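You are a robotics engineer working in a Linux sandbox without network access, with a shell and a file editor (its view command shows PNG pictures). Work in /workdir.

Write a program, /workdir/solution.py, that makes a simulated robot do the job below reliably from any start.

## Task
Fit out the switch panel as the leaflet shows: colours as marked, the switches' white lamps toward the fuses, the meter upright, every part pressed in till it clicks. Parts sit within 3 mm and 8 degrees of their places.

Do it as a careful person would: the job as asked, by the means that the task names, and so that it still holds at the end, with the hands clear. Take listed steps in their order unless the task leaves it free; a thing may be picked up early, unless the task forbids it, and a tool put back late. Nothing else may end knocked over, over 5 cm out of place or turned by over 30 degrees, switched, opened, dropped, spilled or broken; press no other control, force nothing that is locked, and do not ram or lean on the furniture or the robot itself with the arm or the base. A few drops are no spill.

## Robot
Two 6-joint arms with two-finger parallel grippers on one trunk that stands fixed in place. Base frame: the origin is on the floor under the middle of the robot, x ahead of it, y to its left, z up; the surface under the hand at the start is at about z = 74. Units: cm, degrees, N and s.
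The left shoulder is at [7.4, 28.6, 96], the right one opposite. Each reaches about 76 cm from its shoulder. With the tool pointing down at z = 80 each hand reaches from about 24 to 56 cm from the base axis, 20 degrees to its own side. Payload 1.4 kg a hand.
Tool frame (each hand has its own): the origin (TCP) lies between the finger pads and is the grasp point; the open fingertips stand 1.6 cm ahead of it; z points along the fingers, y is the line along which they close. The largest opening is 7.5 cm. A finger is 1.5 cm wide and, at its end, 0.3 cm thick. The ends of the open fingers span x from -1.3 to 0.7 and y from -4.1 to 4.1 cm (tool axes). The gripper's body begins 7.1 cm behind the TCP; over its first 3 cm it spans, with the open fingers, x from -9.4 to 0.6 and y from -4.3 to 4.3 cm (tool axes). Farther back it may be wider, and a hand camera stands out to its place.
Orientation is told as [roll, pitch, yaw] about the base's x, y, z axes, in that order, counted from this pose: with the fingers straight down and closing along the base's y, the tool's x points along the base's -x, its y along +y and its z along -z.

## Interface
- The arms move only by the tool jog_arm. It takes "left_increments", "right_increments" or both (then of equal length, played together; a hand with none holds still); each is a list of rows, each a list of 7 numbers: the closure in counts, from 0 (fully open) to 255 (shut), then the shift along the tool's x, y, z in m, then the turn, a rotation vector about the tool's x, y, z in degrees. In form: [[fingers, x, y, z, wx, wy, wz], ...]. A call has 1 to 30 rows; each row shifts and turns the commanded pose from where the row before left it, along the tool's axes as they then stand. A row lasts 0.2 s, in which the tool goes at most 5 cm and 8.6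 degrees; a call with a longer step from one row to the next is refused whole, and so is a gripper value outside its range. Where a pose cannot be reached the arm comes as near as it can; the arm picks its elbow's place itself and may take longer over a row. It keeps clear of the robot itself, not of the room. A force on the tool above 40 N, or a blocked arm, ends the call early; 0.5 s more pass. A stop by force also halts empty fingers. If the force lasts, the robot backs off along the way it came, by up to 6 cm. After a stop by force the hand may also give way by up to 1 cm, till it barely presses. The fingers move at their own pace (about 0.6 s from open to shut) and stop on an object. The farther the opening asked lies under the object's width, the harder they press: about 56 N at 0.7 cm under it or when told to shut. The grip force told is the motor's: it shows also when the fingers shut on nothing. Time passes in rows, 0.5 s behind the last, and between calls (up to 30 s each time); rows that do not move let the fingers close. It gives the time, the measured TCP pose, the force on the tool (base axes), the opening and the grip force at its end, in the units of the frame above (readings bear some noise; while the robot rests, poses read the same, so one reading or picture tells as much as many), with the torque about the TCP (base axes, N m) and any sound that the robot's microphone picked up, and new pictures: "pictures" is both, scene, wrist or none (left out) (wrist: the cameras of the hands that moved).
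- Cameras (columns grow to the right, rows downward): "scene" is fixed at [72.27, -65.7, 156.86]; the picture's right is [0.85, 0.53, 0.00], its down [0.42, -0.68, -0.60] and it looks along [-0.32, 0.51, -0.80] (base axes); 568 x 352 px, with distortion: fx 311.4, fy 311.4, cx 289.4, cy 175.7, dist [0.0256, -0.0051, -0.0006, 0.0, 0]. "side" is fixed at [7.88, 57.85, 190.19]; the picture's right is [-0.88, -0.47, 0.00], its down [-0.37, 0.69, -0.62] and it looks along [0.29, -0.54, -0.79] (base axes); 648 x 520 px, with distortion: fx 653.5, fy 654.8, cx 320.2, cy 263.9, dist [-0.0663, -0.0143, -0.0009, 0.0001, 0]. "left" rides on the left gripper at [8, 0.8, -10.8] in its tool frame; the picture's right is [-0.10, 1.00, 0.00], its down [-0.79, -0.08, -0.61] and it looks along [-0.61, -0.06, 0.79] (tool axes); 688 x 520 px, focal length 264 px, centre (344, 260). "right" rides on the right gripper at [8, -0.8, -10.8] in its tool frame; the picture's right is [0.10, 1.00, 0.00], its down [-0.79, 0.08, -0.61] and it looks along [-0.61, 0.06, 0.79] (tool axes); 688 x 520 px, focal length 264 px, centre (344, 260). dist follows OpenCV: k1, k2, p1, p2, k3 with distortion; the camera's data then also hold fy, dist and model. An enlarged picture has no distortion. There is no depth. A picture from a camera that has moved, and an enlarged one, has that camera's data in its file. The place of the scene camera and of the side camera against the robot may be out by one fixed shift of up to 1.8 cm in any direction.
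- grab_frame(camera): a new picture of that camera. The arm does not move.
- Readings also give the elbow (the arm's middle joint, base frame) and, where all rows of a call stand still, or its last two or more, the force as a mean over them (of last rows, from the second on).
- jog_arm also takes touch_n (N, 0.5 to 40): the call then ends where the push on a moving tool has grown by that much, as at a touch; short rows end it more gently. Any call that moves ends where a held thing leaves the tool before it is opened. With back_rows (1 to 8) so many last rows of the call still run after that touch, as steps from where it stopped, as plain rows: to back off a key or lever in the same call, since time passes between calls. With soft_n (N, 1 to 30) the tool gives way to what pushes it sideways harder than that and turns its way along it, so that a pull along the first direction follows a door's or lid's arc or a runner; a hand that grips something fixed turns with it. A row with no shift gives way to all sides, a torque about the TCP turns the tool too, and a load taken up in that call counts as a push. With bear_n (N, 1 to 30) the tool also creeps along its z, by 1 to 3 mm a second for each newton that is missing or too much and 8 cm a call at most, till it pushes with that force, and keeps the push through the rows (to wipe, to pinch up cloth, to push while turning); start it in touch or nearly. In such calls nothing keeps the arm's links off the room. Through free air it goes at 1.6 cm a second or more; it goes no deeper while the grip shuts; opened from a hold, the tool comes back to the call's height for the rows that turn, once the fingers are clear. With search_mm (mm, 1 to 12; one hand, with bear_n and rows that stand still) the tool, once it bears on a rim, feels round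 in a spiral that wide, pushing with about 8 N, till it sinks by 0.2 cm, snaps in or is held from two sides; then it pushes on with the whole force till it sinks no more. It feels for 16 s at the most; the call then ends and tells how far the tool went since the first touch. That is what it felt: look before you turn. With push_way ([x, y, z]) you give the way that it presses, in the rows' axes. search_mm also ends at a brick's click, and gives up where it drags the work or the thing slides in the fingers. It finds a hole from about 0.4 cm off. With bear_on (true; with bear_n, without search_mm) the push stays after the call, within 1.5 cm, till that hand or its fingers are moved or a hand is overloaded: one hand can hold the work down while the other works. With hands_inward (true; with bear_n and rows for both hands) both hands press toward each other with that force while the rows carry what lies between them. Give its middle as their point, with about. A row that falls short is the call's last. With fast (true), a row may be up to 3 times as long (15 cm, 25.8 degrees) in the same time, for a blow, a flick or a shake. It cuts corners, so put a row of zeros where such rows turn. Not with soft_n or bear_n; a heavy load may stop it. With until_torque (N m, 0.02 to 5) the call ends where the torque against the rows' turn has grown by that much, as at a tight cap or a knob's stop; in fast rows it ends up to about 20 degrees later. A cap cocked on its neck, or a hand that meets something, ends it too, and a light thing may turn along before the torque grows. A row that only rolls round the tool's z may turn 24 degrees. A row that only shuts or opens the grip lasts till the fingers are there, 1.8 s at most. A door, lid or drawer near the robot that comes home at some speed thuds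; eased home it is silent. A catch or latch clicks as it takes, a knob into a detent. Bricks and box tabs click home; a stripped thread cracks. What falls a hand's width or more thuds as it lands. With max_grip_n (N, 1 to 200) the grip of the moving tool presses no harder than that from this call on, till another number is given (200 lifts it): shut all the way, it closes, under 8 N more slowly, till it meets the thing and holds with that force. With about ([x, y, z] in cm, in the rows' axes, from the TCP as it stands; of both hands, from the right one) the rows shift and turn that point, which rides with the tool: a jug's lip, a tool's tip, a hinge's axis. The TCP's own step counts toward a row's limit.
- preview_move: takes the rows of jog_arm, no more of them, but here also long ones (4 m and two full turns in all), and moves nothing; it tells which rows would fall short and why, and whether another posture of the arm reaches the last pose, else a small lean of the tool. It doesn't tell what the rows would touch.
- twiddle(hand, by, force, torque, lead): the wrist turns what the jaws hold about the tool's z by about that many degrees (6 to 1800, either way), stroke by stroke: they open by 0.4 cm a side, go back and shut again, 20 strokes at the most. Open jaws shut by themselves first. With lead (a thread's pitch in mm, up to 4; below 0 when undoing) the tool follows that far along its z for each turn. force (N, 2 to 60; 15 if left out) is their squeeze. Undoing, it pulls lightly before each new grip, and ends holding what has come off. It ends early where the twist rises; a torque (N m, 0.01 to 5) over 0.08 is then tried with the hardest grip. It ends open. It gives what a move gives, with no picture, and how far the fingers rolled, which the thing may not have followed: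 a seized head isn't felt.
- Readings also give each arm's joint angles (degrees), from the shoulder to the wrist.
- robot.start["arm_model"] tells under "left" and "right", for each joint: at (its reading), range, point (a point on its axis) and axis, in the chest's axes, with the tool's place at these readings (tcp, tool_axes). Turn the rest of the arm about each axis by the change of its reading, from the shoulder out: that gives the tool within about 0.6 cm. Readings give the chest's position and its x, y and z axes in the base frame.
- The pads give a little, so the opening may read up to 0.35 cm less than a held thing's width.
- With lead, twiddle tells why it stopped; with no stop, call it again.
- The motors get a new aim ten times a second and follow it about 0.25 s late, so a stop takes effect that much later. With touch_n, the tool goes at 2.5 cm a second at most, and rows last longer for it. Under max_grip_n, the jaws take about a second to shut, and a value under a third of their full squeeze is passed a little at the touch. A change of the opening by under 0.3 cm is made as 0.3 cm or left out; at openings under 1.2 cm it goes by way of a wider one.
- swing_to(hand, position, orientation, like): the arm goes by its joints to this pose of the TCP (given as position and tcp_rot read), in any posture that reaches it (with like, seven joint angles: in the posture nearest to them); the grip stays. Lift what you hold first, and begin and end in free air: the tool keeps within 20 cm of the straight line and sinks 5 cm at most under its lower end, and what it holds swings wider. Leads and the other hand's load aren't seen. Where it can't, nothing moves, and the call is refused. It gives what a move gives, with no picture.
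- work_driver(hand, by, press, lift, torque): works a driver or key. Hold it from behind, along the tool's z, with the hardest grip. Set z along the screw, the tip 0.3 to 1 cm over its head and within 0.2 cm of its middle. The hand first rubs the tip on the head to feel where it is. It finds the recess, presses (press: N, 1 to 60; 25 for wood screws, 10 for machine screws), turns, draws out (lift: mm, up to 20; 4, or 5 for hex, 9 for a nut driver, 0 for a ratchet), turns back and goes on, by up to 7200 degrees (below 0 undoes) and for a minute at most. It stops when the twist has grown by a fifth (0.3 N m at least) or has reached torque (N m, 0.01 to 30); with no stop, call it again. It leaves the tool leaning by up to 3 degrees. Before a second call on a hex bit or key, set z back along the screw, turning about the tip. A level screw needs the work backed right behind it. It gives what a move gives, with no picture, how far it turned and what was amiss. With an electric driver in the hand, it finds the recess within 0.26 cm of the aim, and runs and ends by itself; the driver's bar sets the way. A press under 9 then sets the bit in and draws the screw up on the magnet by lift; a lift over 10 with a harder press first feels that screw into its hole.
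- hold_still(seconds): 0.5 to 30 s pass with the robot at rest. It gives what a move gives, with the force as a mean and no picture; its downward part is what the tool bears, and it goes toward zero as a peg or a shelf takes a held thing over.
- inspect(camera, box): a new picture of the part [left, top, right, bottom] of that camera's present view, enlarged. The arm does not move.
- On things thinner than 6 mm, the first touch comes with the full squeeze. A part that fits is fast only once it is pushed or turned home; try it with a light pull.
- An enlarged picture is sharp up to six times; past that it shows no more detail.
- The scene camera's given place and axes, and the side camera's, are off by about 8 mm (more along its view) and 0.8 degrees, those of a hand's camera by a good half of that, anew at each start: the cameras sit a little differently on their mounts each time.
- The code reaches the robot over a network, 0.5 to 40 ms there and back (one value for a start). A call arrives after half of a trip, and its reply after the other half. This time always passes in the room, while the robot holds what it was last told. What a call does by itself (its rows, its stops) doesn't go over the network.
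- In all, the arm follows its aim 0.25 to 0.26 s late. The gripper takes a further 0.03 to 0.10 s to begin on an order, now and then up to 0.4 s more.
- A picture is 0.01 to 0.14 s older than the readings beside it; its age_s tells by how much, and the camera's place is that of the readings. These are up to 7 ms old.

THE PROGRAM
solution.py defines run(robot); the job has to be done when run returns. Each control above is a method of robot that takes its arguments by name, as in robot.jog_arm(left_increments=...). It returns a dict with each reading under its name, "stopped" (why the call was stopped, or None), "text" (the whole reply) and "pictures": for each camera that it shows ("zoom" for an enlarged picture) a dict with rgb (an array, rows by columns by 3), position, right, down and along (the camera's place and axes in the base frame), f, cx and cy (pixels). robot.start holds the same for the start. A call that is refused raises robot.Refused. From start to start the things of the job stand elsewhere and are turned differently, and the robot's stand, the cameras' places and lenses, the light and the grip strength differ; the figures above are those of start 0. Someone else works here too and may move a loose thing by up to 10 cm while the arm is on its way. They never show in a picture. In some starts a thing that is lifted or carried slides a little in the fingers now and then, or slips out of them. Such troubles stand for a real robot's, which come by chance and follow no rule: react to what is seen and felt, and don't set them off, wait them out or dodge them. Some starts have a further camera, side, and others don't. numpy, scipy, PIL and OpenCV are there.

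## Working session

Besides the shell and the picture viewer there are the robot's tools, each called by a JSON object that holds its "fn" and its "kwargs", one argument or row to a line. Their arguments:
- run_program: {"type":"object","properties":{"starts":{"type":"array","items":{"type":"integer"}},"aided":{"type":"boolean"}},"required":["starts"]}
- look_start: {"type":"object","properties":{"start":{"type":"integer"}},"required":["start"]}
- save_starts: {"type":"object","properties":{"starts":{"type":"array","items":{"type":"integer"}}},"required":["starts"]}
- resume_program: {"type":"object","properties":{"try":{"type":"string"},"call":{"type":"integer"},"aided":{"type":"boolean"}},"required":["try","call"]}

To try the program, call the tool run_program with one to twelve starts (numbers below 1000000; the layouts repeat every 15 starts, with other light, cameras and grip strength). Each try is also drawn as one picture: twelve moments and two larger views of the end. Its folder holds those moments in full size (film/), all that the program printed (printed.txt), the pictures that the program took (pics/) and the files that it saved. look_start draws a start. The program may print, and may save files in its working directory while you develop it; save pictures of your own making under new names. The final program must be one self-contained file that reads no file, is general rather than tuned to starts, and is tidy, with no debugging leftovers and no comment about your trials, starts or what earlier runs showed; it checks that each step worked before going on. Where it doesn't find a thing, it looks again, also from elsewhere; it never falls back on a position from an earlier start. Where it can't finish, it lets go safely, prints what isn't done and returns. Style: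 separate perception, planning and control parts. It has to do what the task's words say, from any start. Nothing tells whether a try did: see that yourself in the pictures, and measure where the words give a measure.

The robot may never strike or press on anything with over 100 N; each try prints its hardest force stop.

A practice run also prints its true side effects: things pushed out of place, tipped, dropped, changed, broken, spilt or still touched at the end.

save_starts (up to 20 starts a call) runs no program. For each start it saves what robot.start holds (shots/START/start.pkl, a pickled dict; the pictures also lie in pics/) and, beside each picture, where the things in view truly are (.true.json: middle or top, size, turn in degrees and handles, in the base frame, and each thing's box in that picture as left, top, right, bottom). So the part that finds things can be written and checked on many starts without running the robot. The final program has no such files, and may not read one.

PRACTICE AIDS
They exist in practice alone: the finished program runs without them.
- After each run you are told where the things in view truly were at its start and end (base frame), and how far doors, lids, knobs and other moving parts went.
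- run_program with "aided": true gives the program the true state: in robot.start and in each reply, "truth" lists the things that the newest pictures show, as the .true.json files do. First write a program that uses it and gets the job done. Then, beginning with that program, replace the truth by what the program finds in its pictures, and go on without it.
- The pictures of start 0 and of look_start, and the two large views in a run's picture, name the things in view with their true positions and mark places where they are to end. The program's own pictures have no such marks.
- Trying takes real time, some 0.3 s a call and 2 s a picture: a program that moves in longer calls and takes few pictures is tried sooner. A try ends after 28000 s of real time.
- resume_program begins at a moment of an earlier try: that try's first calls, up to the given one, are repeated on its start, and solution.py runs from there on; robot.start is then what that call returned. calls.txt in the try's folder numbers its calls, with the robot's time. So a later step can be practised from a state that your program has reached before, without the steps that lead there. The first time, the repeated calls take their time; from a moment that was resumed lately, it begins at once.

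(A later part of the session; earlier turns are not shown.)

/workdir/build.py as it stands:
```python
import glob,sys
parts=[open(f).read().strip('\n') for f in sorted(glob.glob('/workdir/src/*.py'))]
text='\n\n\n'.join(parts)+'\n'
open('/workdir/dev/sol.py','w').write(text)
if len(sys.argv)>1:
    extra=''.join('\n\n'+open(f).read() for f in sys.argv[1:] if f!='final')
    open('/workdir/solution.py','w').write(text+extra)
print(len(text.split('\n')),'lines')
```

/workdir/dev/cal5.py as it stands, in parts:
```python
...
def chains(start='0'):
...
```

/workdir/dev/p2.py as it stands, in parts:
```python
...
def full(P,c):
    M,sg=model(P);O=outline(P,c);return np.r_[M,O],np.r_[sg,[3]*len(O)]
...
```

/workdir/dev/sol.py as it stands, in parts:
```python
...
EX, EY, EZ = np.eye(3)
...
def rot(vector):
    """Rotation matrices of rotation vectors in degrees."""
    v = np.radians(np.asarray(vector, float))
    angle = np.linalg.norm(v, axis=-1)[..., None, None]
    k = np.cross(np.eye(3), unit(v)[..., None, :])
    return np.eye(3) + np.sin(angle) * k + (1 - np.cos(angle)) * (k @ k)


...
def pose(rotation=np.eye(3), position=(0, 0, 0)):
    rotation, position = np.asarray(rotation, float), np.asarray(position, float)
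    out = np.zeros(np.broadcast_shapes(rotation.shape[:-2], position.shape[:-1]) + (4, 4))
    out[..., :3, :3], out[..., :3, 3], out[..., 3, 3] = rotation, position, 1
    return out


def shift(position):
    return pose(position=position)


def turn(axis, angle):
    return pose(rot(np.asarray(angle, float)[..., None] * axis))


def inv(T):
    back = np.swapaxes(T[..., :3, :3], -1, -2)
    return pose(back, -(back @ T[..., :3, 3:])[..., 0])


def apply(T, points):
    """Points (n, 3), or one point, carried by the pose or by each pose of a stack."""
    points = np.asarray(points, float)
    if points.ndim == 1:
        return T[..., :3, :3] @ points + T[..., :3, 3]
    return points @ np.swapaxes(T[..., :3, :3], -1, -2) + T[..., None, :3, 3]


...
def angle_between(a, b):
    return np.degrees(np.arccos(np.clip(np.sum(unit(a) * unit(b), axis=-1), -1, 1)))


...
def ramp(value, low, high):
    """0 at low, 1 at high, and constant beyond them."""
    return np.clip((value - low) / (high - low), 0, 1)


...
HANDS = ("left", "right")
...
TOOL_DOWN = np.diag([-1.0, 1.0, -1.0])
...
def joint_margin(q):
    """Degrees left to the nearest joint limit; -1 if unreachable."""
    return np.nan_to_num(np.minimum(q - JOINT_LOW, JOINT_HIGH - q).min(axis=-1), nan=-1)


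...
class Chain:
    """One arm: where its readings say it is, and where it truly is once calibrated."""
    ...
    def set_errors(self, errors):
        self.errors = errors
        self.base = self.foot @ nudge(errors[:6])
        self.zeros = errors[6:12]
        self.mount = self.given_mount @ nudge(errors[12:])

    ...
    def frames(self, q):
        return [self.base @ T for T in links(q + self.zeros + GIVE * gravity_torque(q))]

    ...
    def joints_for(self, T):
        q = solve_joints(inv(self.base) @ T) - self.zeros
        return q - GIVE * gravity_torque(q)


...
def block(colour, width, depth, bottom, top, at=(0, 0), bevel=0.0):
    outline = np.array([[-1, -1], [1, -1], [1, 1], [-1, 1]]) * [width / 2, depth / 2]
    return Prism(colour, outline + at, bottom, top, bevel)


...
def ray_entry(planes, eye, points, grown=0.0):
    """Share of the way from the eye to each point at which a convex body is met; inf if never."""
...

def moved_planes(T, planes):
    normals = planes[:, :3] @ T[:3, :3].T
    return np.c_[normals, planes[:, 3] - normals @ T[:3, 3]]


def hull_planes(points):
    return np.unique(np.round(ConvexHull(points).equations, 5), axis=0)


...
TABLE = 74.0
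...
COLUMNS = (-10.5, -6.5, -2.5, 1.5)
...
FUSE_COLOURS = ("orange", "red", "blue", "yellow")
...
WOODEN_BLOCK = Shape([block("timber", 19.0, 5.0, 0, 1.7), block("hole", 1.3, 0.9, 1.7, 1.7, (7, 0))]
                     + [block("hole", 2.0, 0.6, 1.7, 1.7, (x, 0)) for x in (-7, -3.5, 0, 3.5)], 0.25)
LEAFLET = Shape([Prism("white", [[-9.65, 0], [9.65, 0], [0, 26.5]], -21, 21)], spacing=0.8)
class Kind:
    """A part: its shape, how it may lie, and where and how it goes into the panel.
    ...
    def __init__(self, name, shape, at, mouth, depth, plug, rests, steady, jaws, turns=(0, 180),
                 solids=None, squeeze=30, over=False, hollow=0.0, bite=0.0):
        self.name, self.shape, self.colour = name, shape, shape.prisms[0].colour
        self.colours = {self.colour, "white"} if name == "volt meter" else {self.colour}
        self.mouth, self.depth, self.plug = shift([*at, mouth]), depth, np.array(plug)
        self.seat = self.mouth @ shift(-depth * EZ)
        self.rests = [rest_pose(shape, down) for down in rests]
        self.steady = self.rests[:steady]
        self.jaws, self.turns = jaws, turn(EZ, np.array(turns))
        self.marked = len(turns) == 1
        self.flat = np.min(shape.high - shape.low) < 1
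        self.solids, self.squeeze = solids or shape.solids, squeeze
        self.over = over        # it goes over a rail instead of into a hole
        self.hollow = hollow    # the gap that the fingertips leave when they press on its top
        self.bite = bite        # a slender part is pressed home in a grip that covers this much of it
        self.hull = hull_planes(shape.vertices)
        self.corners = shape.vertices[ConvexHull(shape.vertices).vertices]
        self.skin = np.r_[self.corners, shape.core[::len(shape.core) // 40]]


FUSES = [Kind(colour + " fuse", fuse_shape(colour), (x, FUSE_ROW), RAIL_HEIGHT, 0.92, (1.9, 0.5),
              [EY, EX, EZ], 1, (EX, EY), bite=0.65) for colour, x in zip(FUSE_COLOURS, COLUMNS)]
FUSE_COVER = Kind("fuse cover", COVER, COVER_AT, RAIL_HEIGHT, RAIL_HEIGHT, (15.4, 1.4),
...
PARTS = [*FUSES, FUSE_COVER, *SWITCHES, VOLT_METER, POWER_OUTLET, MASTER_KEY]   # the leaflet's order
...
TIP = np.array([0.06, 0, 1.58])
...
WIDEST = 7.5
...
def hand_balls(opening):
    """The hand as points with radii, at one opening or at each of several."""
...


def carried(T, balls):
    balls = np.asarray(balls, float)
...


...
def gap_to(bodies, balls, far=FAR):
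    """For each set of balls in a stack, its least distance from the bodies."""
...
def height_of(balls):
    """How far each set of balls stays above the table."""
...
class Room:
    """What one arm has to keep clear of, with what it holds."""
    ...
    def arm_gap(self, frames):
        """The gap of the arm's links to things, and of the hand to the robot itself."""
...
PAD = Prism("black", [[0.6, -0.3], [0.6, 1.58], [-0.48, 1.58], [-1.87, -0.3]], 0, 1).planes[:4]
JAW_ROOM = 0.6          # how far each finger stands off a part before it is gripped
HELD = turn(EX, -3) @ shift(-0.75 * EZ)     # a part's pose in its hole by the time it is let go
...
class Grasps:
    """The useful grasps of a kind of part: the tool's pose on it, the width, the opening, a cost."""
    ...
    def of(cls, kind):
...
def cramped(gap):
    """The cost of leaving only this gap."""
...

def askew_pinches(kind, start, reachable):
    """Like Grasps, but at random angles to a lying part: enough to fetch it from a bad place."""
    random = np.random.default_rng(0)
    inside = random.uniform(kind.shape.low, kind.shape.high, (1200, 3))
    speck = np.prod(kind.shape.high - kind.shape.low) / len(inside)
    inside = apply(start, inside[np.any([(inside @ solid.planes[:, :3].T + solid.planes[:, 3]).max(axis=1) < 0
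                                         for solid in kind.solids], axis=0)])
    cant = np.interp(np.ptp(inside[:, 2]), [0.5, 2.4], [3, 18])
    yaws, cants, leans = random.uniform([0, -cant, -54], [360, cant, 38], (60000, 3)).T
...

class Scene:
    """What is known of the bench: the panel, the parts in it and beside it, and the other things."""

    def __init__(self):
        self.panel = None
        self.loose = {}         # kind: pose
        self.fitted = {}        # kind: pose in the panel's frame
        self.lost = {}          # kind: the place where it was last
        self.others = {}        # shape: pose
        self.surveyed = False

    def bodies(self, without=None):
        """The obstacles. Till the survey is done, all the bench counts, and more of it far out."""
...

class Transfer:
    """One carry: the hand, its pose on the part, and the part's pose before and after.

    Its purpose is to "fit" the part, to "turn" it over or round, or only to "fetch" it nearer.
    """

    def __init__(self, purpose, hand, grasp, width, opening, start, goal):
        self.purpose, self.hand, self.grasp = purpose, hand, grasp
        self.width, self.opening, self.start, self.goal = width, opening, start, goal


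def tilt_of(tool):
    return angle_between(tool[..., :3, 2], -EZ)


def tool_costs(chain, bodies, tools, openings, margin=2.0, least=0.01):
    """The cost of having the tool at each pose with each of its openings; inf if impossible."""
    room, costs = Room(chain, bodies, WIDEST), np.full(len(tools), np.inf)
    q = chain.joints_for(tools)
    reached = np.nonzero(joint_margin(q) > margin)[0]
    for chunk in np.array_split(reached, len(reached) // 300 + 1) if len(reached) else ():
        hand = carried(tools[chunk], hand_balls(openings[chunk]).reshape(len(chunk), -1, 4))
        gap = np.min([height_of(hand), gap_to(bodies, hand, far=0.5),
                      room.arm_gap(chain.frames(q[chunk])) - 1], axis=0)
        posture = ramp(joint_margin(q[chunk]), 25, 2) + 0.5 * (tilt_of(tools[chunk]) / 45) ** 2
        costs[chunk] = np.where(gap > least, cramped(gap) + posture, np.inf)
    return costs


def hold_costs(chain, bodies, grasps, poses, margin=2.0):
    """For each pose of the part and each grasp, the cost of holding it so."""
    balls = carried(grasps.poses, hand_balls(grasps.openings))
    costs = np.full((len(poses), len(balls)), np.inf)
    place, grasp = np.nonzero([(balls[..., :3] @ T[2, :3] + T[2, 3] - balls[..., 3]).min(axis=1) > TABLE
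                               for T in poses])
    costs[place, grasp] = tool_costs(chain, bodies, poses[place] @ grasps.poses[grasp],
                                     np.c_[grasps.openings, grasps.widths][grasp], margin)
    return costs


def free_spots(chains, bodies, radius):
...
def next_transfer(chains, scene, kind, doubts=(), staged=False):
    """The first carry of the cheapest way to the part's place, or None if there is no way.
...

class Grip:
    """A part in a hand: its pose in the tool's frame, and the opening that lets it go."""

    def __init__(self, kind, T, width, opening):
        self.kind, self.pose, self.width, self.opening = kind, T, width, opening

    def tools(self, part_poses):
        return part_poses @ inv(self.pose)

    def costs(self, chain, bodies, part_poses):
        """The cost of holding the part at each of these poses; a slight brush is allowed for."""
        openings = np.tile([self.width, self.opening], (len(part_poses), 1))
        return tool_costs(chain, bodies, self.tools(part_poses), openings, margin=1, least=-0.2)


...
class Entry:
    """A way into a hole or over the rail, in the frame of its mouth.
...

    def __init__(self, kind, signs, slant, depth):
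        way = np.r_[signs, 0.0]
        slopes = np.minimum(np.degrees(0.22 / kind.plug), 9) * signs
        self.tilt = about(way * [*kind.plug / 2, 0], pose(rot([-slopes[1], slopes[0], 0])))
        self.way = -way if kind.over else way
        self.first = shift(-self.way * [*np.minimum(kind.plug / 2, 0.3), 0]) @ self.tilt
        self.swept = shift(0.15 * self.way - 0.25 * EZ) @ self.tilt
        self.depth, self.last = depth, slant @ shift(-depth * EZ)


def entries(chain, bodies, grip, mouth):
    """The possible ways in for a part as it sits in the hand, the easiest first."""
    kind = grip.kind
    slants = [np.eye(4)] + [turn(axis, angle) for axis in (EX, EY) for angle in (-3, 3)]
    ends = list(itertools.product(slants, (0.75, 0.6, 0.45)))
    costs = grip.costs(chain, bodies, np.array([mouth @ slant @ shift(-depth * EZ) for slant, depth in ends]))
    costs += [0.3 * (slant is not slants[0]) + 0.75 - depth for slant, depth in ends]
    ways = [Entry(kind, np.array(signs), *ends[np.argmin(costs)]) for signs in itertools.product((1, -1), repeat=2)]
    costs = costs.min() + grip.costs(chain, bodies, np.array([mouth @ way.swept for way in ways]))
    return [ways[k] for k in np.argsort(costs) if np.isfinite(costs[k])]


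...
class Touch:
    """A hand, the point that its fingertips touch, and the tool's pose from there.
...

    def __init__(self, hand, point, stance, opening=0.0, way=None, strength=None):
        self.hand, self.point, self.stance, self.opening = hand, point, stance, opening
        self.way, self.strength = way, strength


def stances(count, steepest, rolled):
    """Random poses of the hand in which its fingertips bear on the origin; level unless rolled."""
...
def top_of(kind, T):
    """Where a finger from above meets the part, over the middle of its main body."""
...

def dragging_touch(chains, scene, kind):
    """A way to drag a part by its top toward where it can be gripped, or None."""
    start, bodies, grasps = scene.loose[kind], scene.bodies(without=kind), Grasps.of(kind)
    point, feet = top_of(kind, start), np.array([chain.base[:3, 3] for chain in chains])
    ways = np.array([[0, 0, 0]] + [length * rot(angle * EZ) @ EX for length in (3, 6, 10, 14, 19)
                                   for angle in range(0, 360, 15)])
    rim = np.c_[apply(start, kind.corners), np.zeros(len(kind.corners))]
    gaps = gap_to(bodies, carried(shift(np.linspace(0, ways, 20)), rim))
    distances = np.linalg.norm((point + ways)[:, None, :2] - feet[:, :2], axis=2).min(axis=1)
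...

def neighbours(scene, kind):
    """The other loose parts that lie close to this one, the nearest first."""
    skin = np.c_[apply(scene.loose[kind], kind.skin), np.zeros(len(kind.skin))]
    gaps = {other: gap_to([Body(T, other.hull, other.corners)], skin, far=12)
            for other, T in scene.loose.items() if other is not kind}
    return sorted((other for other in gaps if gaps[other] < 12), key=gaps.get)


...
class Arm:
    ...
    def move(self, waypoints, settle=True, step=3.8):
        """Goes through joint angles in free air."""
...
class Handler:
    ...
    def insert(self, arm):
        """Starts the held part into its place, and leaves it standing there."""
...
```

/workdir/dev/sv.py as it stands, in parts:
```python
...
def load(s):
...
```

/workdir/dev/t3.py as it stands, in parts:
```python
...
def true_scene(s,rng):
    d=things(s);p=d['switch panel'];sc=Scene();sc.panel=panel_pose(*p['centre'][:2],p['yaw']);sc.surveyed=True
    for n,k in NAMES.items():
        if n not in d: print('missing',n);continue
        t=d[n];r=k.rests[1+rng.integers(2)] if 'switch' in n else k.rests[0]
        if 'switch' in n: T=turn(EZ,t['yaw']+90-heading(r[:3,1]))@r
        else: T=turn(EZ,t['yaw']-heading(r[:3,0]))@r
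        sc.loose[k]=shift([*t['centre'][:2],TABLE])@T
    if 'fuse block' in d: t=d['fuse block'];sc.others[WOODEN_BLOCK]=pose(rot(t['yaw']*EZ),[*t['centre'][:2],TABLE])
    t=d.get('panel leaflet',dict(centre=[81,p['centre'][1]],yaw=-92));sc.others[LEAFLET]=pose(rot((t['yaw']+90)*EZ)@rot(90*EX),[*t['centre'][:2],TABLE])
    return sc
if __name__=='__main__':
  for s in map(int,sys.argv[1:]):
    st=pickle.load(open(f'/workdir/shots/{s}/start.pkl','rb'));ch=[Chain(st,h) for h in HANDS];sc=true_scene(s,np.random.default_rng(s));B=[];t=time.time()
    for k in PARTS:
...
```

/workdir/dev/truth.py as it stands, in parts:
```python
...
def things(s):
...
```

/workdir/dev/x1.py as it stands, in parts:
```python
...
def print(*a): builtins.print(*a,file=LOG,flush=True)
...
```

```bash
cd /workdir; grep -n "" runs/026_start4/calls.txt | sed -n '62,72p;286,296p;304,314p' | cut -c1-200; grep -n "STEP push_home" runs/026_start4/log.txt; sed -n '/STEP push_home red/,/RESULT red/p' runs/026_start4/log.txt | cut -c1-170;  sed -n '/STEP push_home volt/,/RESULT volt/p' runs/026_start4/log.txt | cut -c1-170
```

```text
62:62 143.7 s jog_arm
63:63 146.7 s jog_arm
64:64 148.6 s jog_arm
65:65 150.6 s jog_arm
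66:66 152.5 s jog_arm
67:67 154.4 s jog_arm
68:68 155.8 s jog_arm
69:69 156.9 s jog_arm
70:70 157.6 s swing_to
71:71 158.4 s swing_to
72:72 159.7 s jog_arm
286:286 638.9 s jog_arm
287:287 641.4 s jog_arm
288:288 644.4 s jog_arm
289:289 646.3 s jog_arm
290:290 648.3 s jog_arm
291:291 650.2 s jog_arm
292:292 652.2 s jog_arm
293:293 654.0 s jog_arm
294:294 654.8 s swing_to
295:295 655.5 s swing_to
296:296 659.0 s jog_arm
304:304 673.6 s jog_arm
305:305 676.7 s jog_arm
306:306 678.7 s jog_arm
307:307 680.6 s jog_arm
308:308 682.6 s jog_arm
309:309 685.0 s jog_arm
310:310 685.7 s swing_to
311:311 686.5 s swing_to
312:312 690.0 s jog_arm
313:313 690.1 s inspect
314:314 696.2 s jog_arm
23:[127s c53 r156 p7] STEP push_home red fuse
31:[163s c73 r207 p7] STEP push_home red fuse
114:[516s c235 r701 p28] STEP push_home orange fuse
134:[621s c278 r855 p37] STEP push_home volt meter
143:[659s c296 r900 p38] STEP push_home volt meter
150:[690s c312 r940 p39] STEP push_home volt meter
167:[774s c344 r1046 p45] STEP push_home master key
[127s c53 r156 p7] STEP push_home red fuse
   f11 panel [ 0.03  0.07 -0.02  0.06  0.02 -0.16]
   f12 plugg red fuse su0.47 sh0.73 in0.6 [-0.55 -0.19  0.11  0.01 -0.03  0.15] 
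   f13 panel [-0.1   0.1   0.04 -0.06  0.11 -0.09]
   reach miss [-0.21  0.1  -0.34]
   TEXT ['stopped in row 3 (left hand): the arm was blocked (hand on something outside); the commanded pose is now the measured one']
   press left lean25 str21 top79.80 travel0.15 clicks0 3:79.07 8:79.12 12:79.10 17:79.13
Setback: stopped in row 3 (left hand): the arm was blocked (hand on something outside); the commanded pose is now the measured one
[163s c73 r207 p7] STEP push_home red fuse
   f14 panel [-0.04  0.02 -0.01  0.02  0.06 -0.04]
   f15 plugg red fuse su0.57 sh1.00 in0.6 [ 0.38 -0.19  1.11  0.   -0.02  0.12] 
   f16 panel [-0.09  0.07  0.01 -0.02 -0.08 -0.12]
   reach miss [-0.16 -0.09 -0.2 ]
   TEXT ['heard: snap']
   press left lean27 str21 top79.73 travel0.12 clicks1 3:79.13 8:79.21
   -> RESULT red fuse done=True presses=2 proud=0.00 panel[54.56  5.03] -89.6
[621s c278 r855 p37] STEP push_home volt meter
   f73 panel [ 0.14  0.04 -0.01  0.06  0.07 -0.02]
   f74 plugg volt meter su0.66 sh0.50 in0.6 [ 0.51 -2.27  0.93 -0.02 -0.07  1.03] UNSURE
   f75 panel [ 0.1  -0.01  0.15 -0.13 -0.09 -0.02]
   f76 plugg volt meter su0.57 sh0.82 in0.6 [ 0.07 -3.23 -0.18 -0.11 -0.02  0.92] 
   f77 panel [-0.04 -0.07 -0.19  0.08  0.02 -0.08]
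   TEXT ['stopped in row 4 (right hand): the arm was blocked (hand on something outside); the commanded pose is now the measured one']
   press right lean28 str21 top79.65 travel0.92 clicks0 3:79.95 8:79.88 12:79.84 17:79.74
Setback: stopped in row 4 (right hand): the arm was blocked (hand on something outside); the commanded pose is now the measured one
[659s c296 r900 p38] STEP push_home volt meter
   f78 panel [-0.02 -0.15  0.08 -0.01 -0.03 -0.07]
   f79 plugg volt meter su0.58 sh0.83 in0.4 [ 1.88  0.85 -0.18 -0.04  0.04  0.13] 
   f80 panel [-0.02 -0.08 -0.14  0.06  0.05 -0.06]
   TEXT ['stopped in row 7 (right hand): the arm was blocked (hand on something outside); the commanded pose is now the measured one']
   press right lean28 str21 top78.89 travel0.13 clicks0 3:79.16 8:79.16 12:79.11 17:79.09
Setback: stopped in row 7 (right hand): the arm was blocked (hand on something outside); the commanded pose is now the measured one
[690s c312 r940 p39] STEP push_home volt meter
   f81 panel [-0.08 -0.07  0.14 -0.06 -0.07 -0.06]
   f82 plugg volt meter su0.55 sh0.85 in0.4 [ 1.74  0.85 -0.2  -0.04  0.04  0.11] 
   -> RESULT volt meter done=True presses=2 proud=0.11 panel[54.37  4.98] -89.6
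```

```bash
cd /workdir; cat dev/dv.py dev/truth.py dev/mapd.py; sed -n '/c65 r193/,/Setback/p' runs/026_start5/log.txt | cut -c1-170; cat > dev/u1.py <<'E'
from dv import *
exec(open('truth.py').read())
st=pickle.load(open('../runs/026_start5/states.pkl','rb'));k=max(c for c in st if c<=65);st=st[k]
s0=pickle.load(open('/workdir/shots/5/start.pkl','rb'));ch=[Chain(s0,h) for h in HANDS]
for c in ch: c.set_errors(st['arms'][c.hand]['errors'])
sc=Scene();nm=lambda d:{{k.name:k for k in PARTS}[k]:v for k,v in d.items()}
sc.panel,sc.loose,sc.fitted,sc.surveyed=st['panel'],nm(st['loose']),nm(st['fitted']),True;sc.others=dict(zip((LEAFLET,WOODEN_BLOCK),st['others']))
kind=FUSES[0];t=next_transfer(ch,sc,kind);print(t.purpose,t.hand,tilt_of(t.goal@t.grasp));c=ch[1];b=sc.bodies(without=kind);m=sc.panel@kind.mouth
for T in [shift(1.5*EZ),HELD]+[Entry(kind,np.array(s),np.eye(4),.6).swept for s in itertools.product((1,-1),repeat=2)]:
    tool=m@T@t.grasp;q=c.joints_for(tool);h=carried(tool,hand_balls(t.opening));print(q,joint_margin(q),height_of(h),gap_to(b,h),Room(c,b,7.5).arm_gap(c.frames(q)))
E
cd dev; python3 u1.py
```

```text
import sys; sys.path.insert(0,'/workdir/dev'); sys.path.insert(0,'/workdir')
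from sol import *
import pickle,json,time
from mont import mont
np.set_printoptions(precision=2,suppress=True,linewidth=170)
def lens(p): return np.array([[p['f'],0,p['cx']-.5],[0,p['f'],p['cy']-.5],[0,0,1]])
def draw(view,items,txt='',crop=True,reach=0.06):
    im=cv2.resize(view.rgb[:,:,::-1],None,fx=2,fy=2,interpolation=cv2.INTER_LINEAR);allp=[]
    for shape,T in items:
        pts,n,px,sc,f=find_edges(shape,T,view,reach)
        if not len(pts): continue
        u=view.project(apply(T,pts));allp.append(u)
        for a,b,g in zip(u,px,f):
            ok=g and np.linalg.norm(a-b)<1.5
            cv2.circle(im,tuple(np.round((a*2+.5)*8).astype(int)),14,(0,255,0) if ok else (255,0,255),-1,cv2.LINE_AA,3)
    if crop and allp:
        u=np.concatenate(allp)*2;c=(u.min(0)+u.max(0))/2;r=int(np.ptp(u,axis=0).max()*.6+20)
        M=np.array([[1,0,r-c[0]],[0,1,r-c[1]]]);im=cv2.warpAffine(im,M,(2*r,2*r));im=cv2.resize(im,(500,500),interpolation=cv2.INTER_AREA)
    cv2.putText(im,txt,(3,20),0,.65,(0,255,255),2)
    return im
def save(ims,cols=4,w=400,name='a'): cv2.imwrite(f'/workdir/v/{name}.png',mont(ims,cols,w))
import json,glob,pickle
NAMES={**{f'{c} panel fuse':k for c,k in zip(FUSE_COLOURS,FUSES)},**{f'{c} panel switch':k for c,k in zip(SWITCH_COLOURS,SWITCHES)},'fuse cover':FUSE_COVER,'volt meter':VOLT_METER,'round power outlet':POWER_OUTLET,'master key':MASTER_KEY}
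def things(s):
    d={}
    for f in glob.glob(f'/workdir/shots/{s%15}/pics/*.true.json'):
        for t in json.load(open(f))['things']: d[t['name']]=t
    return d
COL={'red':(0,0,255),'orange':(0,140,255),'yellow':(0,220,220),'green':(0,180,0),'blue':(255,60,0),'black':(40,40,40),'white':(200,200,200)}
def draw_scene(sc,chains=(),txt='',lines=(),S=4):
    im=np.full((int(78*S),int(125*S),3),235,np.uint8);P=lambda p:np.round(np.stack([(55-p[...,1])*S,(88-p[...,0])*S],-1)*8).astype(np.int32)
    def poly(T,pts,c): cv2.fillConvexPoly(im,cv2.convexHull(P(apply(T,pts))),c,cv2.LINE_AA,3)
    for sh,T in sc.others.items(): poly(T,sh.vertices,(120,170,200) if sh is WOODEN_BLOCK else (255,255,255))
    poly(sc.panel,PANEL.vertices,(130,130,130))
    for k,T in {**sc.loose,**{k:sc.panel@T for k,T in sc.fitted.items()}}.items():
        for p in k.shape.solids: poly(T,p.vertices,COL[k.colour])
    for c in chains:
        for r in (52,): cv2.circle(im,tuple(P(c.base[:3,3])),r*S*8,(180,180,180),1,cv2.LINE_AA,3)
    for a,b,c in lines: cv2.arrowedLine(im,tuple(P(a)),tuple(P(b)),c,1,cv2.LINE_AA,3,.05)
    cv2.putText(im,txt,(3,18),0,.55,(0,0,0),1);return im
[149s c65 r193 p9] carry orange fuse fit right w1.88 lean18>72 at[ 34.98 -14.49] to[51.43 20.24] tip[0.   0.   1.66]
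   f15 track orange fuse su0.75 sh0.79 in1.0 [-0.39 -0.13  0.19  0.05  0.11 -0.19] 
   f16 track orange fuse su0.75 sh0.72 in1.0 [-0.37  0.05  0.13 -0.01  0.01  0.09] 
   f17 held_ orange fuse su0.75 sh0.93 in0.9 [-3.69  0.02  0.51 -0.02 -0.13 -0.06] 
   -> picked open1.79 vs plan [-0.49  3.65 -0.14 -0.06  0.    0.12]
[183s c79 r232 p10] insert 
   f18 held_ orange fuse su-0.76 sh0.94 in0.9 [ 0.53 -0.05  0.14 -0.    0.04  0.01] UNSURE
   f19 panel UNSURE
   f20 panel UNSURE
[193s c85 r255 p10] seek_panel 
   f21 held_ orange fuse su-0.81 sh0.78 in0.9 [-0.34 -0.09  0.04  0.01 -0.05 -0.  ] UNSURE
   f22 panel UNSURE
   f23 panel [-0.08 -0.02 -0.05  0.08 -0.06 -0.06]
Setback: the orange fuse sits badly in the hand
fit right 72.0
[60.2  76.66 39.87  2.97 55.57 29.28] 14.870208415290861 1.6032760607358227 2.456498130862519 6.0
[59.72 81.13 33.05  9.35 53.68 32.35] 8.048641033005815 0.1968303406410854 0.40889928718139856 6.0
[57.55 77.06 35.69 14.65 46.7  40.65] 10.693062514322754 2.3507498681794203 0.843842472334515 6.0
[ 61.1   74.98  58.45 -29.56  58.34  22.81] 29.65946862543305 -2.644470961329816 0.7917510664021279 5.87172567978983
[nan nan nan nan nan nan] -1.0 2.3507498681794203 0.843842472334515 nan
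[ 62.39  82.63  41.23 -17.5   62.53  12.29] 16.233359202274038 -2.644470961329816 0.7917510664021279 5.871784796845856
```

```bash
cd /workdir; cat > dev/ed.py <<'E'
def sub(f,a,b):
    f='/workdir/src/'+f+'.py' if '/' not in f else f
    s=open(f).read();assert s.count(a)==1,(f,s.count(a),a);open(f,'w').write(s.replace(a,b))
def between(f,a,b,new):
    f='/workdir/src/'+f+'.py' if '/' not in f else f
    s=open(f).read();i=s.index(a);j=s.index(b,i) if b else len(s);open(f,'w').write(s[:i]+new+s[j:])
E
python3 - <<'E'
import sys;sys.path.insert(0,'/workdir/dev')
from ed import *
sub('d_catalogue',"""        self.hull = hull_planes(shape.vertices)
        self.corners = shape.vertices[ConvexHull(shape.vertices).vertices]
""","""        vertices = np.concatenate([solid.vertices for solid in self.solids])
        self.hull, self.corners = hull_planes(vertices), vertices[ConvexHull(vertices).vertices]
""")
sub('d_catalogue',"""[EY, EX, EZ], 1, (EX, EY), bite=0.65) for colour, x in zip(FUSE_COLOURS, COLUMNS)]""","""[EY, EX, EZ], 1, (EX, EY, EZ), solids=[block(colour, 1.88, 0.51, 0, 1.9)], bite=0.6)
         for colour, x in zip(FUSE_COLOURS, COLUMNS)]""")
between('g2_grasps',"def askew_pinches",None,'''class AskewGrasps:
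    """Like Grasps, but at random angles to a part as it lies: enough to fetch it from a bad place."""

    def __init__(self, kind, start, usable):
        random = np.random.default_rng(0)
        inside = random.uniform(kind.shape.low, kind.shape.high, (1200, 3))
        speck = np.prod(kind.shape.high - kind.shape.low) / len(inside)
        inside = apply(start, inside[np.any([depth_in(solid.planes, inside) > 0 for solid in kind.solids], axis=0)])
        cant = np.interp(np.ptp(inside[:, 2]), [0.5, 2.4], [3, 18])
        yaws, cants, leans = random.uniform([0, -cant, -54], [360, cant, 38], (60000, 3)).T
        tools = (shift(random.choice(inside, len(yaws))) @ turn(EZ, yaws) @ turn(EX, cants) @ turn(EY, -leans)
                 @ pose(TOOL_DOWN) @ shift(0.6 * EZ - TIP))
        across = np.abs(tools[:, :3, 1] @ start[:3, :3])
        spans = (kind.shape.high - kind.shape.low)[across.argmax(axis=1)]
        skews = np.degrees(np.arccos(across.max(axis=1))) / (50 if kind.flat else 38)
        kept = np.nonzero((spans < 5.5) & (skews < 1) & usable(tools))[0][:4000]
        tools, spans, skews = tools[kept], spans[kept], skews[kept]

        def between(grown):
            local = apply(inv(tools), inside)
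            covered = (local[..., ::2] @ PAD[:3, :2].T + PAD[:3, 3]).max(axis=-1) < grown
            return (covered, np.where(covered, local[..., 1], 9).min(axis=1),
                    np.where(covered, local[..., 1], -9).max(axis=1))

        _, low, high = between(0.4)
        openings = np.clip(high - low + 2 * JAW_ROOM, 0, WIDEST)
        tools = tools @ shift(np.outer(low + high, EY) / 2)
        lowest = carried(tools, hand_balls(openings)) @ [0, 0, 1, -1] - foot_of(kind, start)
        tools = shift(np.outer(np.maximum(0.08 - lowest.min(axis=-1), 0), EZ)) @ tools
        covered, low, high = between(-0.08)
        areas = covered.sum(axis=1) * speck / spans
        middles = covered @ inside / np.maximum(covered.sum(axis=1), 1)[:, None]
        offs = np.linalg.norm((middles - apply(start, kind.shape.centre))[:, :2], axis=1) / kind.shape.radius
        costs = 1.5 * ramp(np.sqrt(areas), 0.9, 0.3) + 2 * skews ** 2 + 1.5 * offs
        good = (areas > 0.15) & (high - low > 0.75 * spans) & (high - low < openings - JAW_ROOM)
        self.poses, self.widths = inv(start) @ tools[good], spans[good]
        self.openings, self.costs = openings[good], costs[good]
''')
sub('c_models','''def moved_planes(T, planes):''','''def depth_in(planes, points):
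    """How deep each point lies in a convex body; below 0 outside it."""
    return -(np.asarray(points) @ planes[:, :3].T + planes[:, 3]).max(axis=-1)


def moved_planes(T, planes):''')
sub('d_catalogue','''FUSES = [Kind(''','''def foot_of(kind, T):
    """The height of a part's lowest point."""
    return apply(T, kind.corners)[..., 2].min(axis=-1)


FUSES = [Kind(''')
between('g3_transfers',"class Transfer:","class Grip:",'''class Transfer:
    """One carry: the hand, its pose on the part, and the part's pose before and after.

    Its purpose is to "fit" the part, to "turn" it over or round, or only to "fetch" it nearer.
    Its cost counts the risks of the whole way beyond those from the best place on the table.
    """

    def __init__(self, purpose, hand, grasps, number, start, goal, cost):
        self.purpose, self.hand, self.start, self.goal, self.cost = purpose, hand, start, goal, cost
        self.grasp, self.width, self.opening = grasps.poses[number], grasps.widths[number], grasps.openings[number]


def tilt_of(tool):
    return angle_between(tool[..., :3, 2], -EZ)


def tool_costs(chain, bodies, tools, openings, margin=2.0, least=0.01):
    """The cost of having the tool at each pose with each of its openings; inf if impossible."""
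    room, costs = Room(chain, bodies, WIDEST), np.full(len(tools), np.inf)
    q = chain.joints_for(tools)
    spare = joint_margin(q)
    reached = np.nonzero(spare > margin)[0]
    for chunk in np.array_split(reached, len(reached) // 300 + 1) if len(reached) else ():
        hand = carried(tools[chunk], hand_balls(openings[chunk]).reshape(len(chunk), -1, 4))
        height = height_of(hand)
        gap = np.minimum(gap_to(bodies, hand, far=0.8), room.arm_gap(chain.frames(q[chunk])) - 1)
        posture = (ramp(spare[chunk], 25, 2) + 1.5 * ramp(spare[chunk], 9, 1) ** 2
                   + 0.5 * (tilt_of(tools[chunk]) / 45) ** 2)
        crowding = cramped(np.minimum(height, gap)) + 2.5 * ramp(gap, 0.8, 0) ** 2
        costs[chunk] = np.where(np.minimum(height, gap) > least, crowding + posture, np.inf)
    return costs


def hold_costs(chain, bodies, grasps, poses, **options):
    """For each pose of the part and each grasp, the cost of holding it so."""
    balls = carried(grasps.poses, hand_balls(grasps.openings))
    costs = np.full((len(poses), len(balls)), np.inf)
    place, grasp = np.nonzero([(balls[..., :3] @ T[2, :3] + T[2, 3] - balls[..., 3]).min(axis=1) > TABLE - 0.2
                               for T in poses])
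    costs[place, grasp] = tool_costs(chain, bodies, poses[place] @ grasps.poses[grasp],
                                     np.c_[grasps.openings, grasps.widths][grasp], **options)
    return costs


def blind_costs(chain, bodies, tools, point):
    """The cost of the camera not seeing a point from these poses of the tool."""
    eyes = apply(tools, chain.mount[:3, 3])
    return 1.5 * np.any([ray_entry(body.planes, point, eyes) < 1 for body in bodies], axis=0)


def doubt_costs(chain, doubts, tools):
    """The cost of taking a part much as in earlier tries that failed."""
    return sum(1.2 * ramp(np.einsum("...ij,ij->...", tools[..., :3, :3], R), 2.7, 2.95)
               for hand, R in doubts if hand == chain.hand)


def pick_costs(chain, bodies, kind, grasps, poses, doubts, margin=2.0):
    """For each pose of the part and each grasp, the cost of picking it up so."""
    costs = hold_costs(chain, bodies, grasps, poses, margin=margin) + grasps.costs
    for row, T in zip(costs, poses):
        tools = T @ grasps.poses[np.isfinite(row)]
        row[np.isfinite(row)] += (blind_costs(chain, bodies, tools, apply(T, kind.shape.centre) + 0.2 * EZ)
                                  + doubt_costs(chain, doubts, tools))
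    return costs


def insertion_costs(chain, bodies, kind, grasps, mouth):
    """For each grasp, the cost of putting the part into its place with it."""
    plain = hold_costs(chain, bodies, grasps, mouth @ np.array([shift(1.5 * EZ), HELD]), margin=5)
    tilted = hold_costs(chain, bodies, grasps, mouth @ np.array([Entry(kind, signs).swept for signs in SIGNS]))
    return plain.sum(axis=0) + np.minimum(np.sort(tilted, axis=0)[:2], 6).mean(axis=0)


def free_spots(chains, bodies, radius):
    """Places to set a part down: one before each arm, and one between them."""
    feet = [chain.base[:3, 3] for chain in chains]
    offsets = np.array(list(itertools.product(range(-9, 17), range(-14, 15), [0])), float)
    spots = []
    for foot in [*feet, np.mean(feet, axis=0)]:
        places = np.array([foot[0] + 31, 0.9 * foot[1], TABLE]) + offsets
        space = gap_to(bodies, np.c_[places + 0.4 * EZ, np.full(len(places), radius)][:, None])
        best = np.argmax(space - 0.2 * np.linalg.norm(offsets, axis=1) - 99 * (space < 1))
        if space[best] >= 1:
            spots.append(places[best])
    return spots


def next_transfer(chains, scene, kind, doubts=(), staged=False):
    """The first carry of the cheapest way to the part's place, or None if there is no way.

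    A part with a mark goes in only from an upright stand, where the mark was in plain sight.
    doubts are the hands and their turns in earlier tries that failed. A staged way leads by
    a free spot on the table in any case.
    """
    grasps, bodies, mouth = Grasps.of(kind), scene.bodies(without=kind), scene.panel @ kind.mouth
    starts = scene.loose[kind] @ kind.turns
    stages = np.array([shift(spot) @ turn(EZ, yaw) @ rest
                       for spot in free_spots(chains, bodies, kind.shape.radius)
                       for rest in kind.steady for yaw in range(0, 360, 18)]).reshape(-1, 4, 4)
    puts = np.concatenate([hold_costs(chain, bodies, grasps, stages) for chain in chains], axis=1)
    firsts = np.concatenate([pick_costs(chain, bodies, kind, grasps, starts, doubts) for chain in chains], axis=1)
    takes = np.r_[firsts, puts + np.tile(grasps.costs, len(chains))] + CARRY_COST
    direct = takes + np.concatenate([insertion_costs(chain, bodies, kind, grasps, mouth) for chain in chains])
    if kind.marked:
        direct[np.r_[starts, stages][:, 2, 2] < 0.9] = np.inf
    if staged:
        direct[:len(starts)] = np.inf
    remaining = direct[len(starts):].min(axis=1)
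    for _ in range(3):
        onward = puts + remaining[:, None]
        totals = np.minimum(direct, takes + onward.min(axis=0, initial=np.inf))
        remaining = totals[len(starts):].min(axis=1)
    start, way = np.unravel_index(totals[:len(starts)].argmin(), firsts.shape)
    if not np.isfinite(totals[start, way]):
        return None
    final = direct[start, way] == totals[start, way]
    arm, number = divmod(way, len(grasps.poses))
    return Transfer("fit" if final else "turn", chains[arm].hand, grasps, number, starts[start],
                    mouth if final else stages[onward[:, way].argmin()],
                    totals[start, way] - remaining.min(initial=totals[start, way]))


def fetching_transfer(chains, scene, kind, doubts=()):
    """A carry that only brings the part to a free spot, or None."""
    start, bodies = scene.loose[kind], scene.bodies(without=kind)
    foot = np.r_[apply(start, kind.shape.centre)[:2], foot_of(kind, start)]
    goals = np.array([shift(spot) @ turn(EZ, yaw) @ shift(-foot) @ start for yaw in range(0, 360, 20)
                      for spot in free_spots(chains, bodies, kind.shape.radius + 1)]).reshape(-1, 4, 4)
    transfers = []
    for chain in chains if len(goals) else ():
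        grasps = AskewGrasps(kind, start, lambda tools: joint_margin(chain.joints_for(tools)) > 1)
        costs = pick_costs(chain, bodies, kind, grasps, start[None], doubts, margin=1)[0]
        for k in np.argsort(costs)[:5]:
            totals = costs[k] + tool_costs(chain, bodies, goals @ grasps.poses[k], np.full(len(goals), grasps.openings[k]))
            transfers.append(Transfer("fetch", chain.hand, grasps, k, start, goals[totals.argmin()],
                                      totals.min() + 3 * CARRY_COST))
    return cheapest(transfers)


def cheapest(moves):
    return min((move for move in moves if move and np.isfinite(move.cost)), key=lambda move: move.cost, default=None)


''')
sub('g3_transfers',"\n\nclass Scene:","\nCARRY_COST = 0.8        # that of one more carry, however easy\nSIGNS = np.array([[1, 1], [1, -1], [-1, 1], [-1, -1]])\n\n\nclass Scene:")
sub('g3_transfers',"def __init__(self, kind, signs, slant, depth):","def __init__(self, kind, signs, slant=np.eye(4), depth=0.75):")
sub('g3_transfers',"ways = [Entry(kind, np.array(signs), *ends[np.argmin(costs)]) for signs in itertools.product((1, -1), repeat=2)]","ways = [Entry(kind, signs, *ends[np.argmin(costs)]) for signs in SIGNS]")
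sub('g4_touches',"way=None, strength=None):","way=None, strength=None, cost=0.0):")
sub('g4_touches',"self.way, self.strength = way, strength","self.way, self.strength, self.cost = way, strength, cost")
between('g4_touches',"def dragging_touch","def neighbours",'''def dragging_touch(chains, scene, kind, doubts=()):
    """A way to drag a part over the table by its top toward where it can be gripped, or None."""
    start, bodies = scene.loose[kind], scene.bodies(without=kind)
    if foot_of(kind, start) > TABLE + 0.7:
        return None
    point, feet = top_of(kind, start), np.array([chain.base[:3, 3] for chain in chains])
    ways = np.array([[0, 0, 0]] + [length * rot(angle * EZ) @ EX for length in (2.5, 5, 8, 12, 17)
                                   for angle in range(0, 360, 15)])
    rim = np.c_[apply(start, kind.corners), np.zeros(len(kind.corners))]
    gaps = gap_to(bodies, carried(shift(np.linspace(0, ways, 20)), rim))
    ways = ways[np.all(gaps >= np.minimum(0.8, gaps[0] - 0.05), axis=0) & (point[0] + ways[:, 0] > min(point[0] - 1, 30))]
    grasps = AskewGrasps(kind, start, lambda tools: np.arange(len(tools)) < 1500)
    picks = np.concatenate([pick_costs(chain, bodies, kind, grasps, shift(ways) @ start, ()) for chain in chains], axis=1)
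    distances = np.linalg.norm((point + ways)[:, None, :2] - feet[:, :2], axis=2).min(axis=1)
    costs = (np.minimum(np.sort(picks, axis=1)[:, :4].T, 9 + 0.2 * np.maximum(distances - 58, 0)).mean(axis=0)
             + 0.06 * np.linalg.norm(ways, axis=1))
    tippiness = 2 * (point[2] - TABLE) / np.sort(kind.shape.high - kind.shape.low)[1]
    choices, options, touches = stances(12000, 66, rolled=True), [], []
    for chain in chains:
        tools = shift(point) @ choices
        first = (tool_costs(chain, bodies, tools, np.zeros(len(tools)), margin=1)
                 + blind_costs(chain, bodies, tools, point) + doubt_costs(chain, doubts, tools))
        usable = np.argsort(first)[:min(np.isfinite(first).sum(), 600)]
        options.append((chain, usable[::len(usable) // 100 + 1], first))
    for k in np.argsort(costs):
        if costs[k] > costs[0] - 0.5 or touches and costs[k] + tippiness + 4 * CARRY_COST + 2 > touches[0].cost:
            break
        path = shift(point + np.linspace(0, ways[k], int(np.linalg.norm(ways[k]) / 2) + 2))
        for chain, usable, first in options:
            tools = (path[:, None] @ choices[usable]).reshape(-1, 4, 4)
            along = tool_costs(chain, bodies, tools, np.zeros(len(tools)), margin=1).reshape(len(path), -1)
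            risks = np.maximum(along.max(axis=0), first[usable])
            touches += [Touch(chain.hand, point, choices[n], way=ways[k], cost=risk + costs[k] + tippiness + 4 * CARRY_COST)
                        for n, risk in zip(usable, risks) if np.isfinite(risk)]
        touches = sorted(touches, key=lambda touch: touch.cost)[:1]
    return cheapest(touches)


def next_move(chains, scene, kind, doubts, staged):
    """The least risky carry or drag that takes a loose part on toward its place, or None."""
    best = next_transfer(chains, scene, kind, doubts, staged)
    for plan, least_cost in ((fetching_transfer, 4.5), (dragging_touch, 7.5)):
        if best is None or best.cost > least_cost:
            best = cheapest([best, plan(chains, scene, kind, doubts)])
    return best


''')
E
python3 build.py; cat > dev/t5.py <<'E'
from t3 import *
exec(open('mapd.py').read())
LEAF={0:(80.9,-11.7,-93),4:(86.8,7.6,-92),5:(80.4,9.7,-84)}
def scene_of(s):
    sc=true_scene(s,np.random.default_rng(s));x,y,a=LEAF.get(s,(sc.panel[0,3]+32.3,sc.panel[1,3],-90))
    if s in LEAF or 'panel leaflet' not in things(s): sc.others[LEAFLET]=pose(rot((a+90)*EZ)@rot(90*EX),[x,y,TABLE])
    sc.others.setdefault(WOODEN_BLOCK,pose(rot(-90*EZ),[sc.panel[0,3]+9,sc.panel[1,3]-26.2,TABLE]))
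    return sc
def describe(ch,sc,k,m):
    if m is None: return 'NONE'
    c=ch[HANDS.index(m.hand)];b=sc.bodies(without=k);tool=shift(m.point)@m.stance if isinstance(m,Touch) else m.start@m.grasp
    g=gap_to(b,carried(tool,hand_balls(m.opening)));bl=blind_costs(c,b,tool[None],apply(sc.loose[k],k.shape.centre)+.2*EZ)[0]
    x=f'{m.hand[0]}{tilt_of(tool):.0f}'+(f' way{m.way[:2].round()}' if isinstance(m,Touch) else f'>{tilt_of(m.goal@m.grasp):.0f}')
    return f"{getattr(m,'purpose','DRAG')} {x} c{m.cost:.1f}"+(f' g{g:.1f}' if g<.6 else '')+(' BLIND' if bl else '')+(f' m{joint_margin(c.joints_for(tool)):.0f}' if joint_margin(c.joints_for(tool))<6 else '')
def play(ch,sc,k,out,lines):
    for n in range(7):
        m=next_move(ch,sc,k,(),False);out.append(describe(ch,sc,k,m))
        if m is None: sc.loose.pop(k);return
        a=apply(sc.loose[k],k.shape.centre)
        if isinstance(m,Touch): sc.loose[k]=shift(m.way)@sc.loose[k];lines.append((a,a+m.way,(0,0,255)))
        elif m.purpose=='fit': sc.loose.pop(k);sc.fitted[k]=k.seat;return
        else: sc.loose[k]=m.goal
    out.append('LOOP')
if __name__=='__main__':
  for s in map(int,sys.argv[1:]):
    st=pickle.load(open(f'/workdir/shots/{s}/start.pkl','rb'));ch=[Chain(st,h) for h in HANDS];sc=scene_of(s);print('==',s,sc.panel[:2,3])
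    for k in PARTS:
        if k not in sc.loose: continue
        t=time.time();out=[];p=apply(sc.loose[k],k.shape.centre)[:2].round();play(ch,sc,k,out,[]);print(s,k.name,p,' | '.join(out),f't{time.time()-t:.0f}',flush=True)
E
cd dev; (python3 t5.py 0 1 2 3 4 5 6 > /tmp/a.txt 2>&1 &  python3 t5.py 7 8 9 10 11 12 13 14 > /tmp/b.txt 2>&1; wait); head -14 /tmp/a.txt; cat /tmp/a.txt /tmp/b.txt | grep -E "NONE|LOOP|DRAG|BLIND|Error| c([6-9]|1[0-9])\.| g0\.[0-2]" 
```

```text
2565 lines
== 0 [ 48.5 -10. ]
0 orange fuse [ 61. -15.] turn r24>24 c3.0 | fit r33>57 c0.0 t4
0 red fuse [ 67. -45.] turn r42>42 c4.2 | fit r33>57 c0.1 t1
0 blue fuse [ 48. -32.] fit r18>72 c0.9 t1
0 yellow fuse [ 29. -27.] fit r18>72 c0.8 t1
0 fuse cover [66. 18.] fetch l19>19 c3.8 | turn l6>6 c0.9 | fit r24>24 c0.0 t20
0 yellow switch [40. 20.] turn l6>6 c2.7 | turn l42>42 c1.8 | fit l15>15 c0.0 t14
0 blue switch [34. -2.] turn r42>42 c1.9 | fit r12>12 c0.1 t5
0 green switch [50. 25.] turn l27>57 c2.2 | fit r6>6 c0.0 t5
0 red switch [63.  1.] turn l42>42 c3.6 | turn r42>42 c1.8 | fit r3>3 c0.0 t7
0 volt meter [ 36. -39.] fit r6>6 c0.1 t6
0 power outlet [ 47. -46.] fit r3>3 c0.0 t3
0 master key [ 54. -32.] fetch r18>18 c4.1 g0.6 | fit r38>72 c0.4 t5
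== 1 [ 48.5 -10. ]
2 blue fuse [ 67. -18.] DRAG r30 way[-8. -2.] c6.9 | turn r6>6 c2.9 | fit r33>57 c0.0 t4
4 blue fuse [ 75. -29.] DRAG r46 way[-10.  -6.] c10.7 | turn r33>33 c3.6 | fit l33>57 c0.0 t4
5 red fuse [57. 13.] turn l18>18 c6.3 g0.1 BLIND | fit l33>57 c0.0 t3
5 yellow fuse [ 77. -15.] DRAG r55 way[-12. -12.] c10.3 | turn r33>33 c3.3 | fit r33>57 c0.0 t4
6 yellow fuse [ 69. -56.] DRAG r55 way[-17.   0.] c7.7 | turn r15>15 c2.6 | fit r33>57 c0.0 t4
7 red fuse [58.  0.] turn l30>30 c7.5 g0.0 BLIND | fit l33>57 c0.0 t3
8 orange fuse [ 67. -18.] turn r36>36 c5.3 g0.2 | fit r33>57 c0.1 t2
9 orange fuse [ 67. -15.] DRAG r31 way[-8. -2.] c7.3 | turn r18>18 c2.9 | fit r33>57 c0.0 t4
9 red switch [74.  6.] NONE t5
10 orange fuse [ 77. -38.] DRAG r55 way[-12. -12.] c17.0 BLIND | turn r39>39 c3.6 | fit r33>57 c0.0 t4
12 orange fuse [ 75. -23.] DRAG r47 way[-12. -12.] c9.7 | turn r30>30 c3.6 | fit l30>60 c0.3 t4
12 volt meter [64. -0.] turn r42>42 c3.7 g0.2 | fit r18>18 c0.0 t4
```

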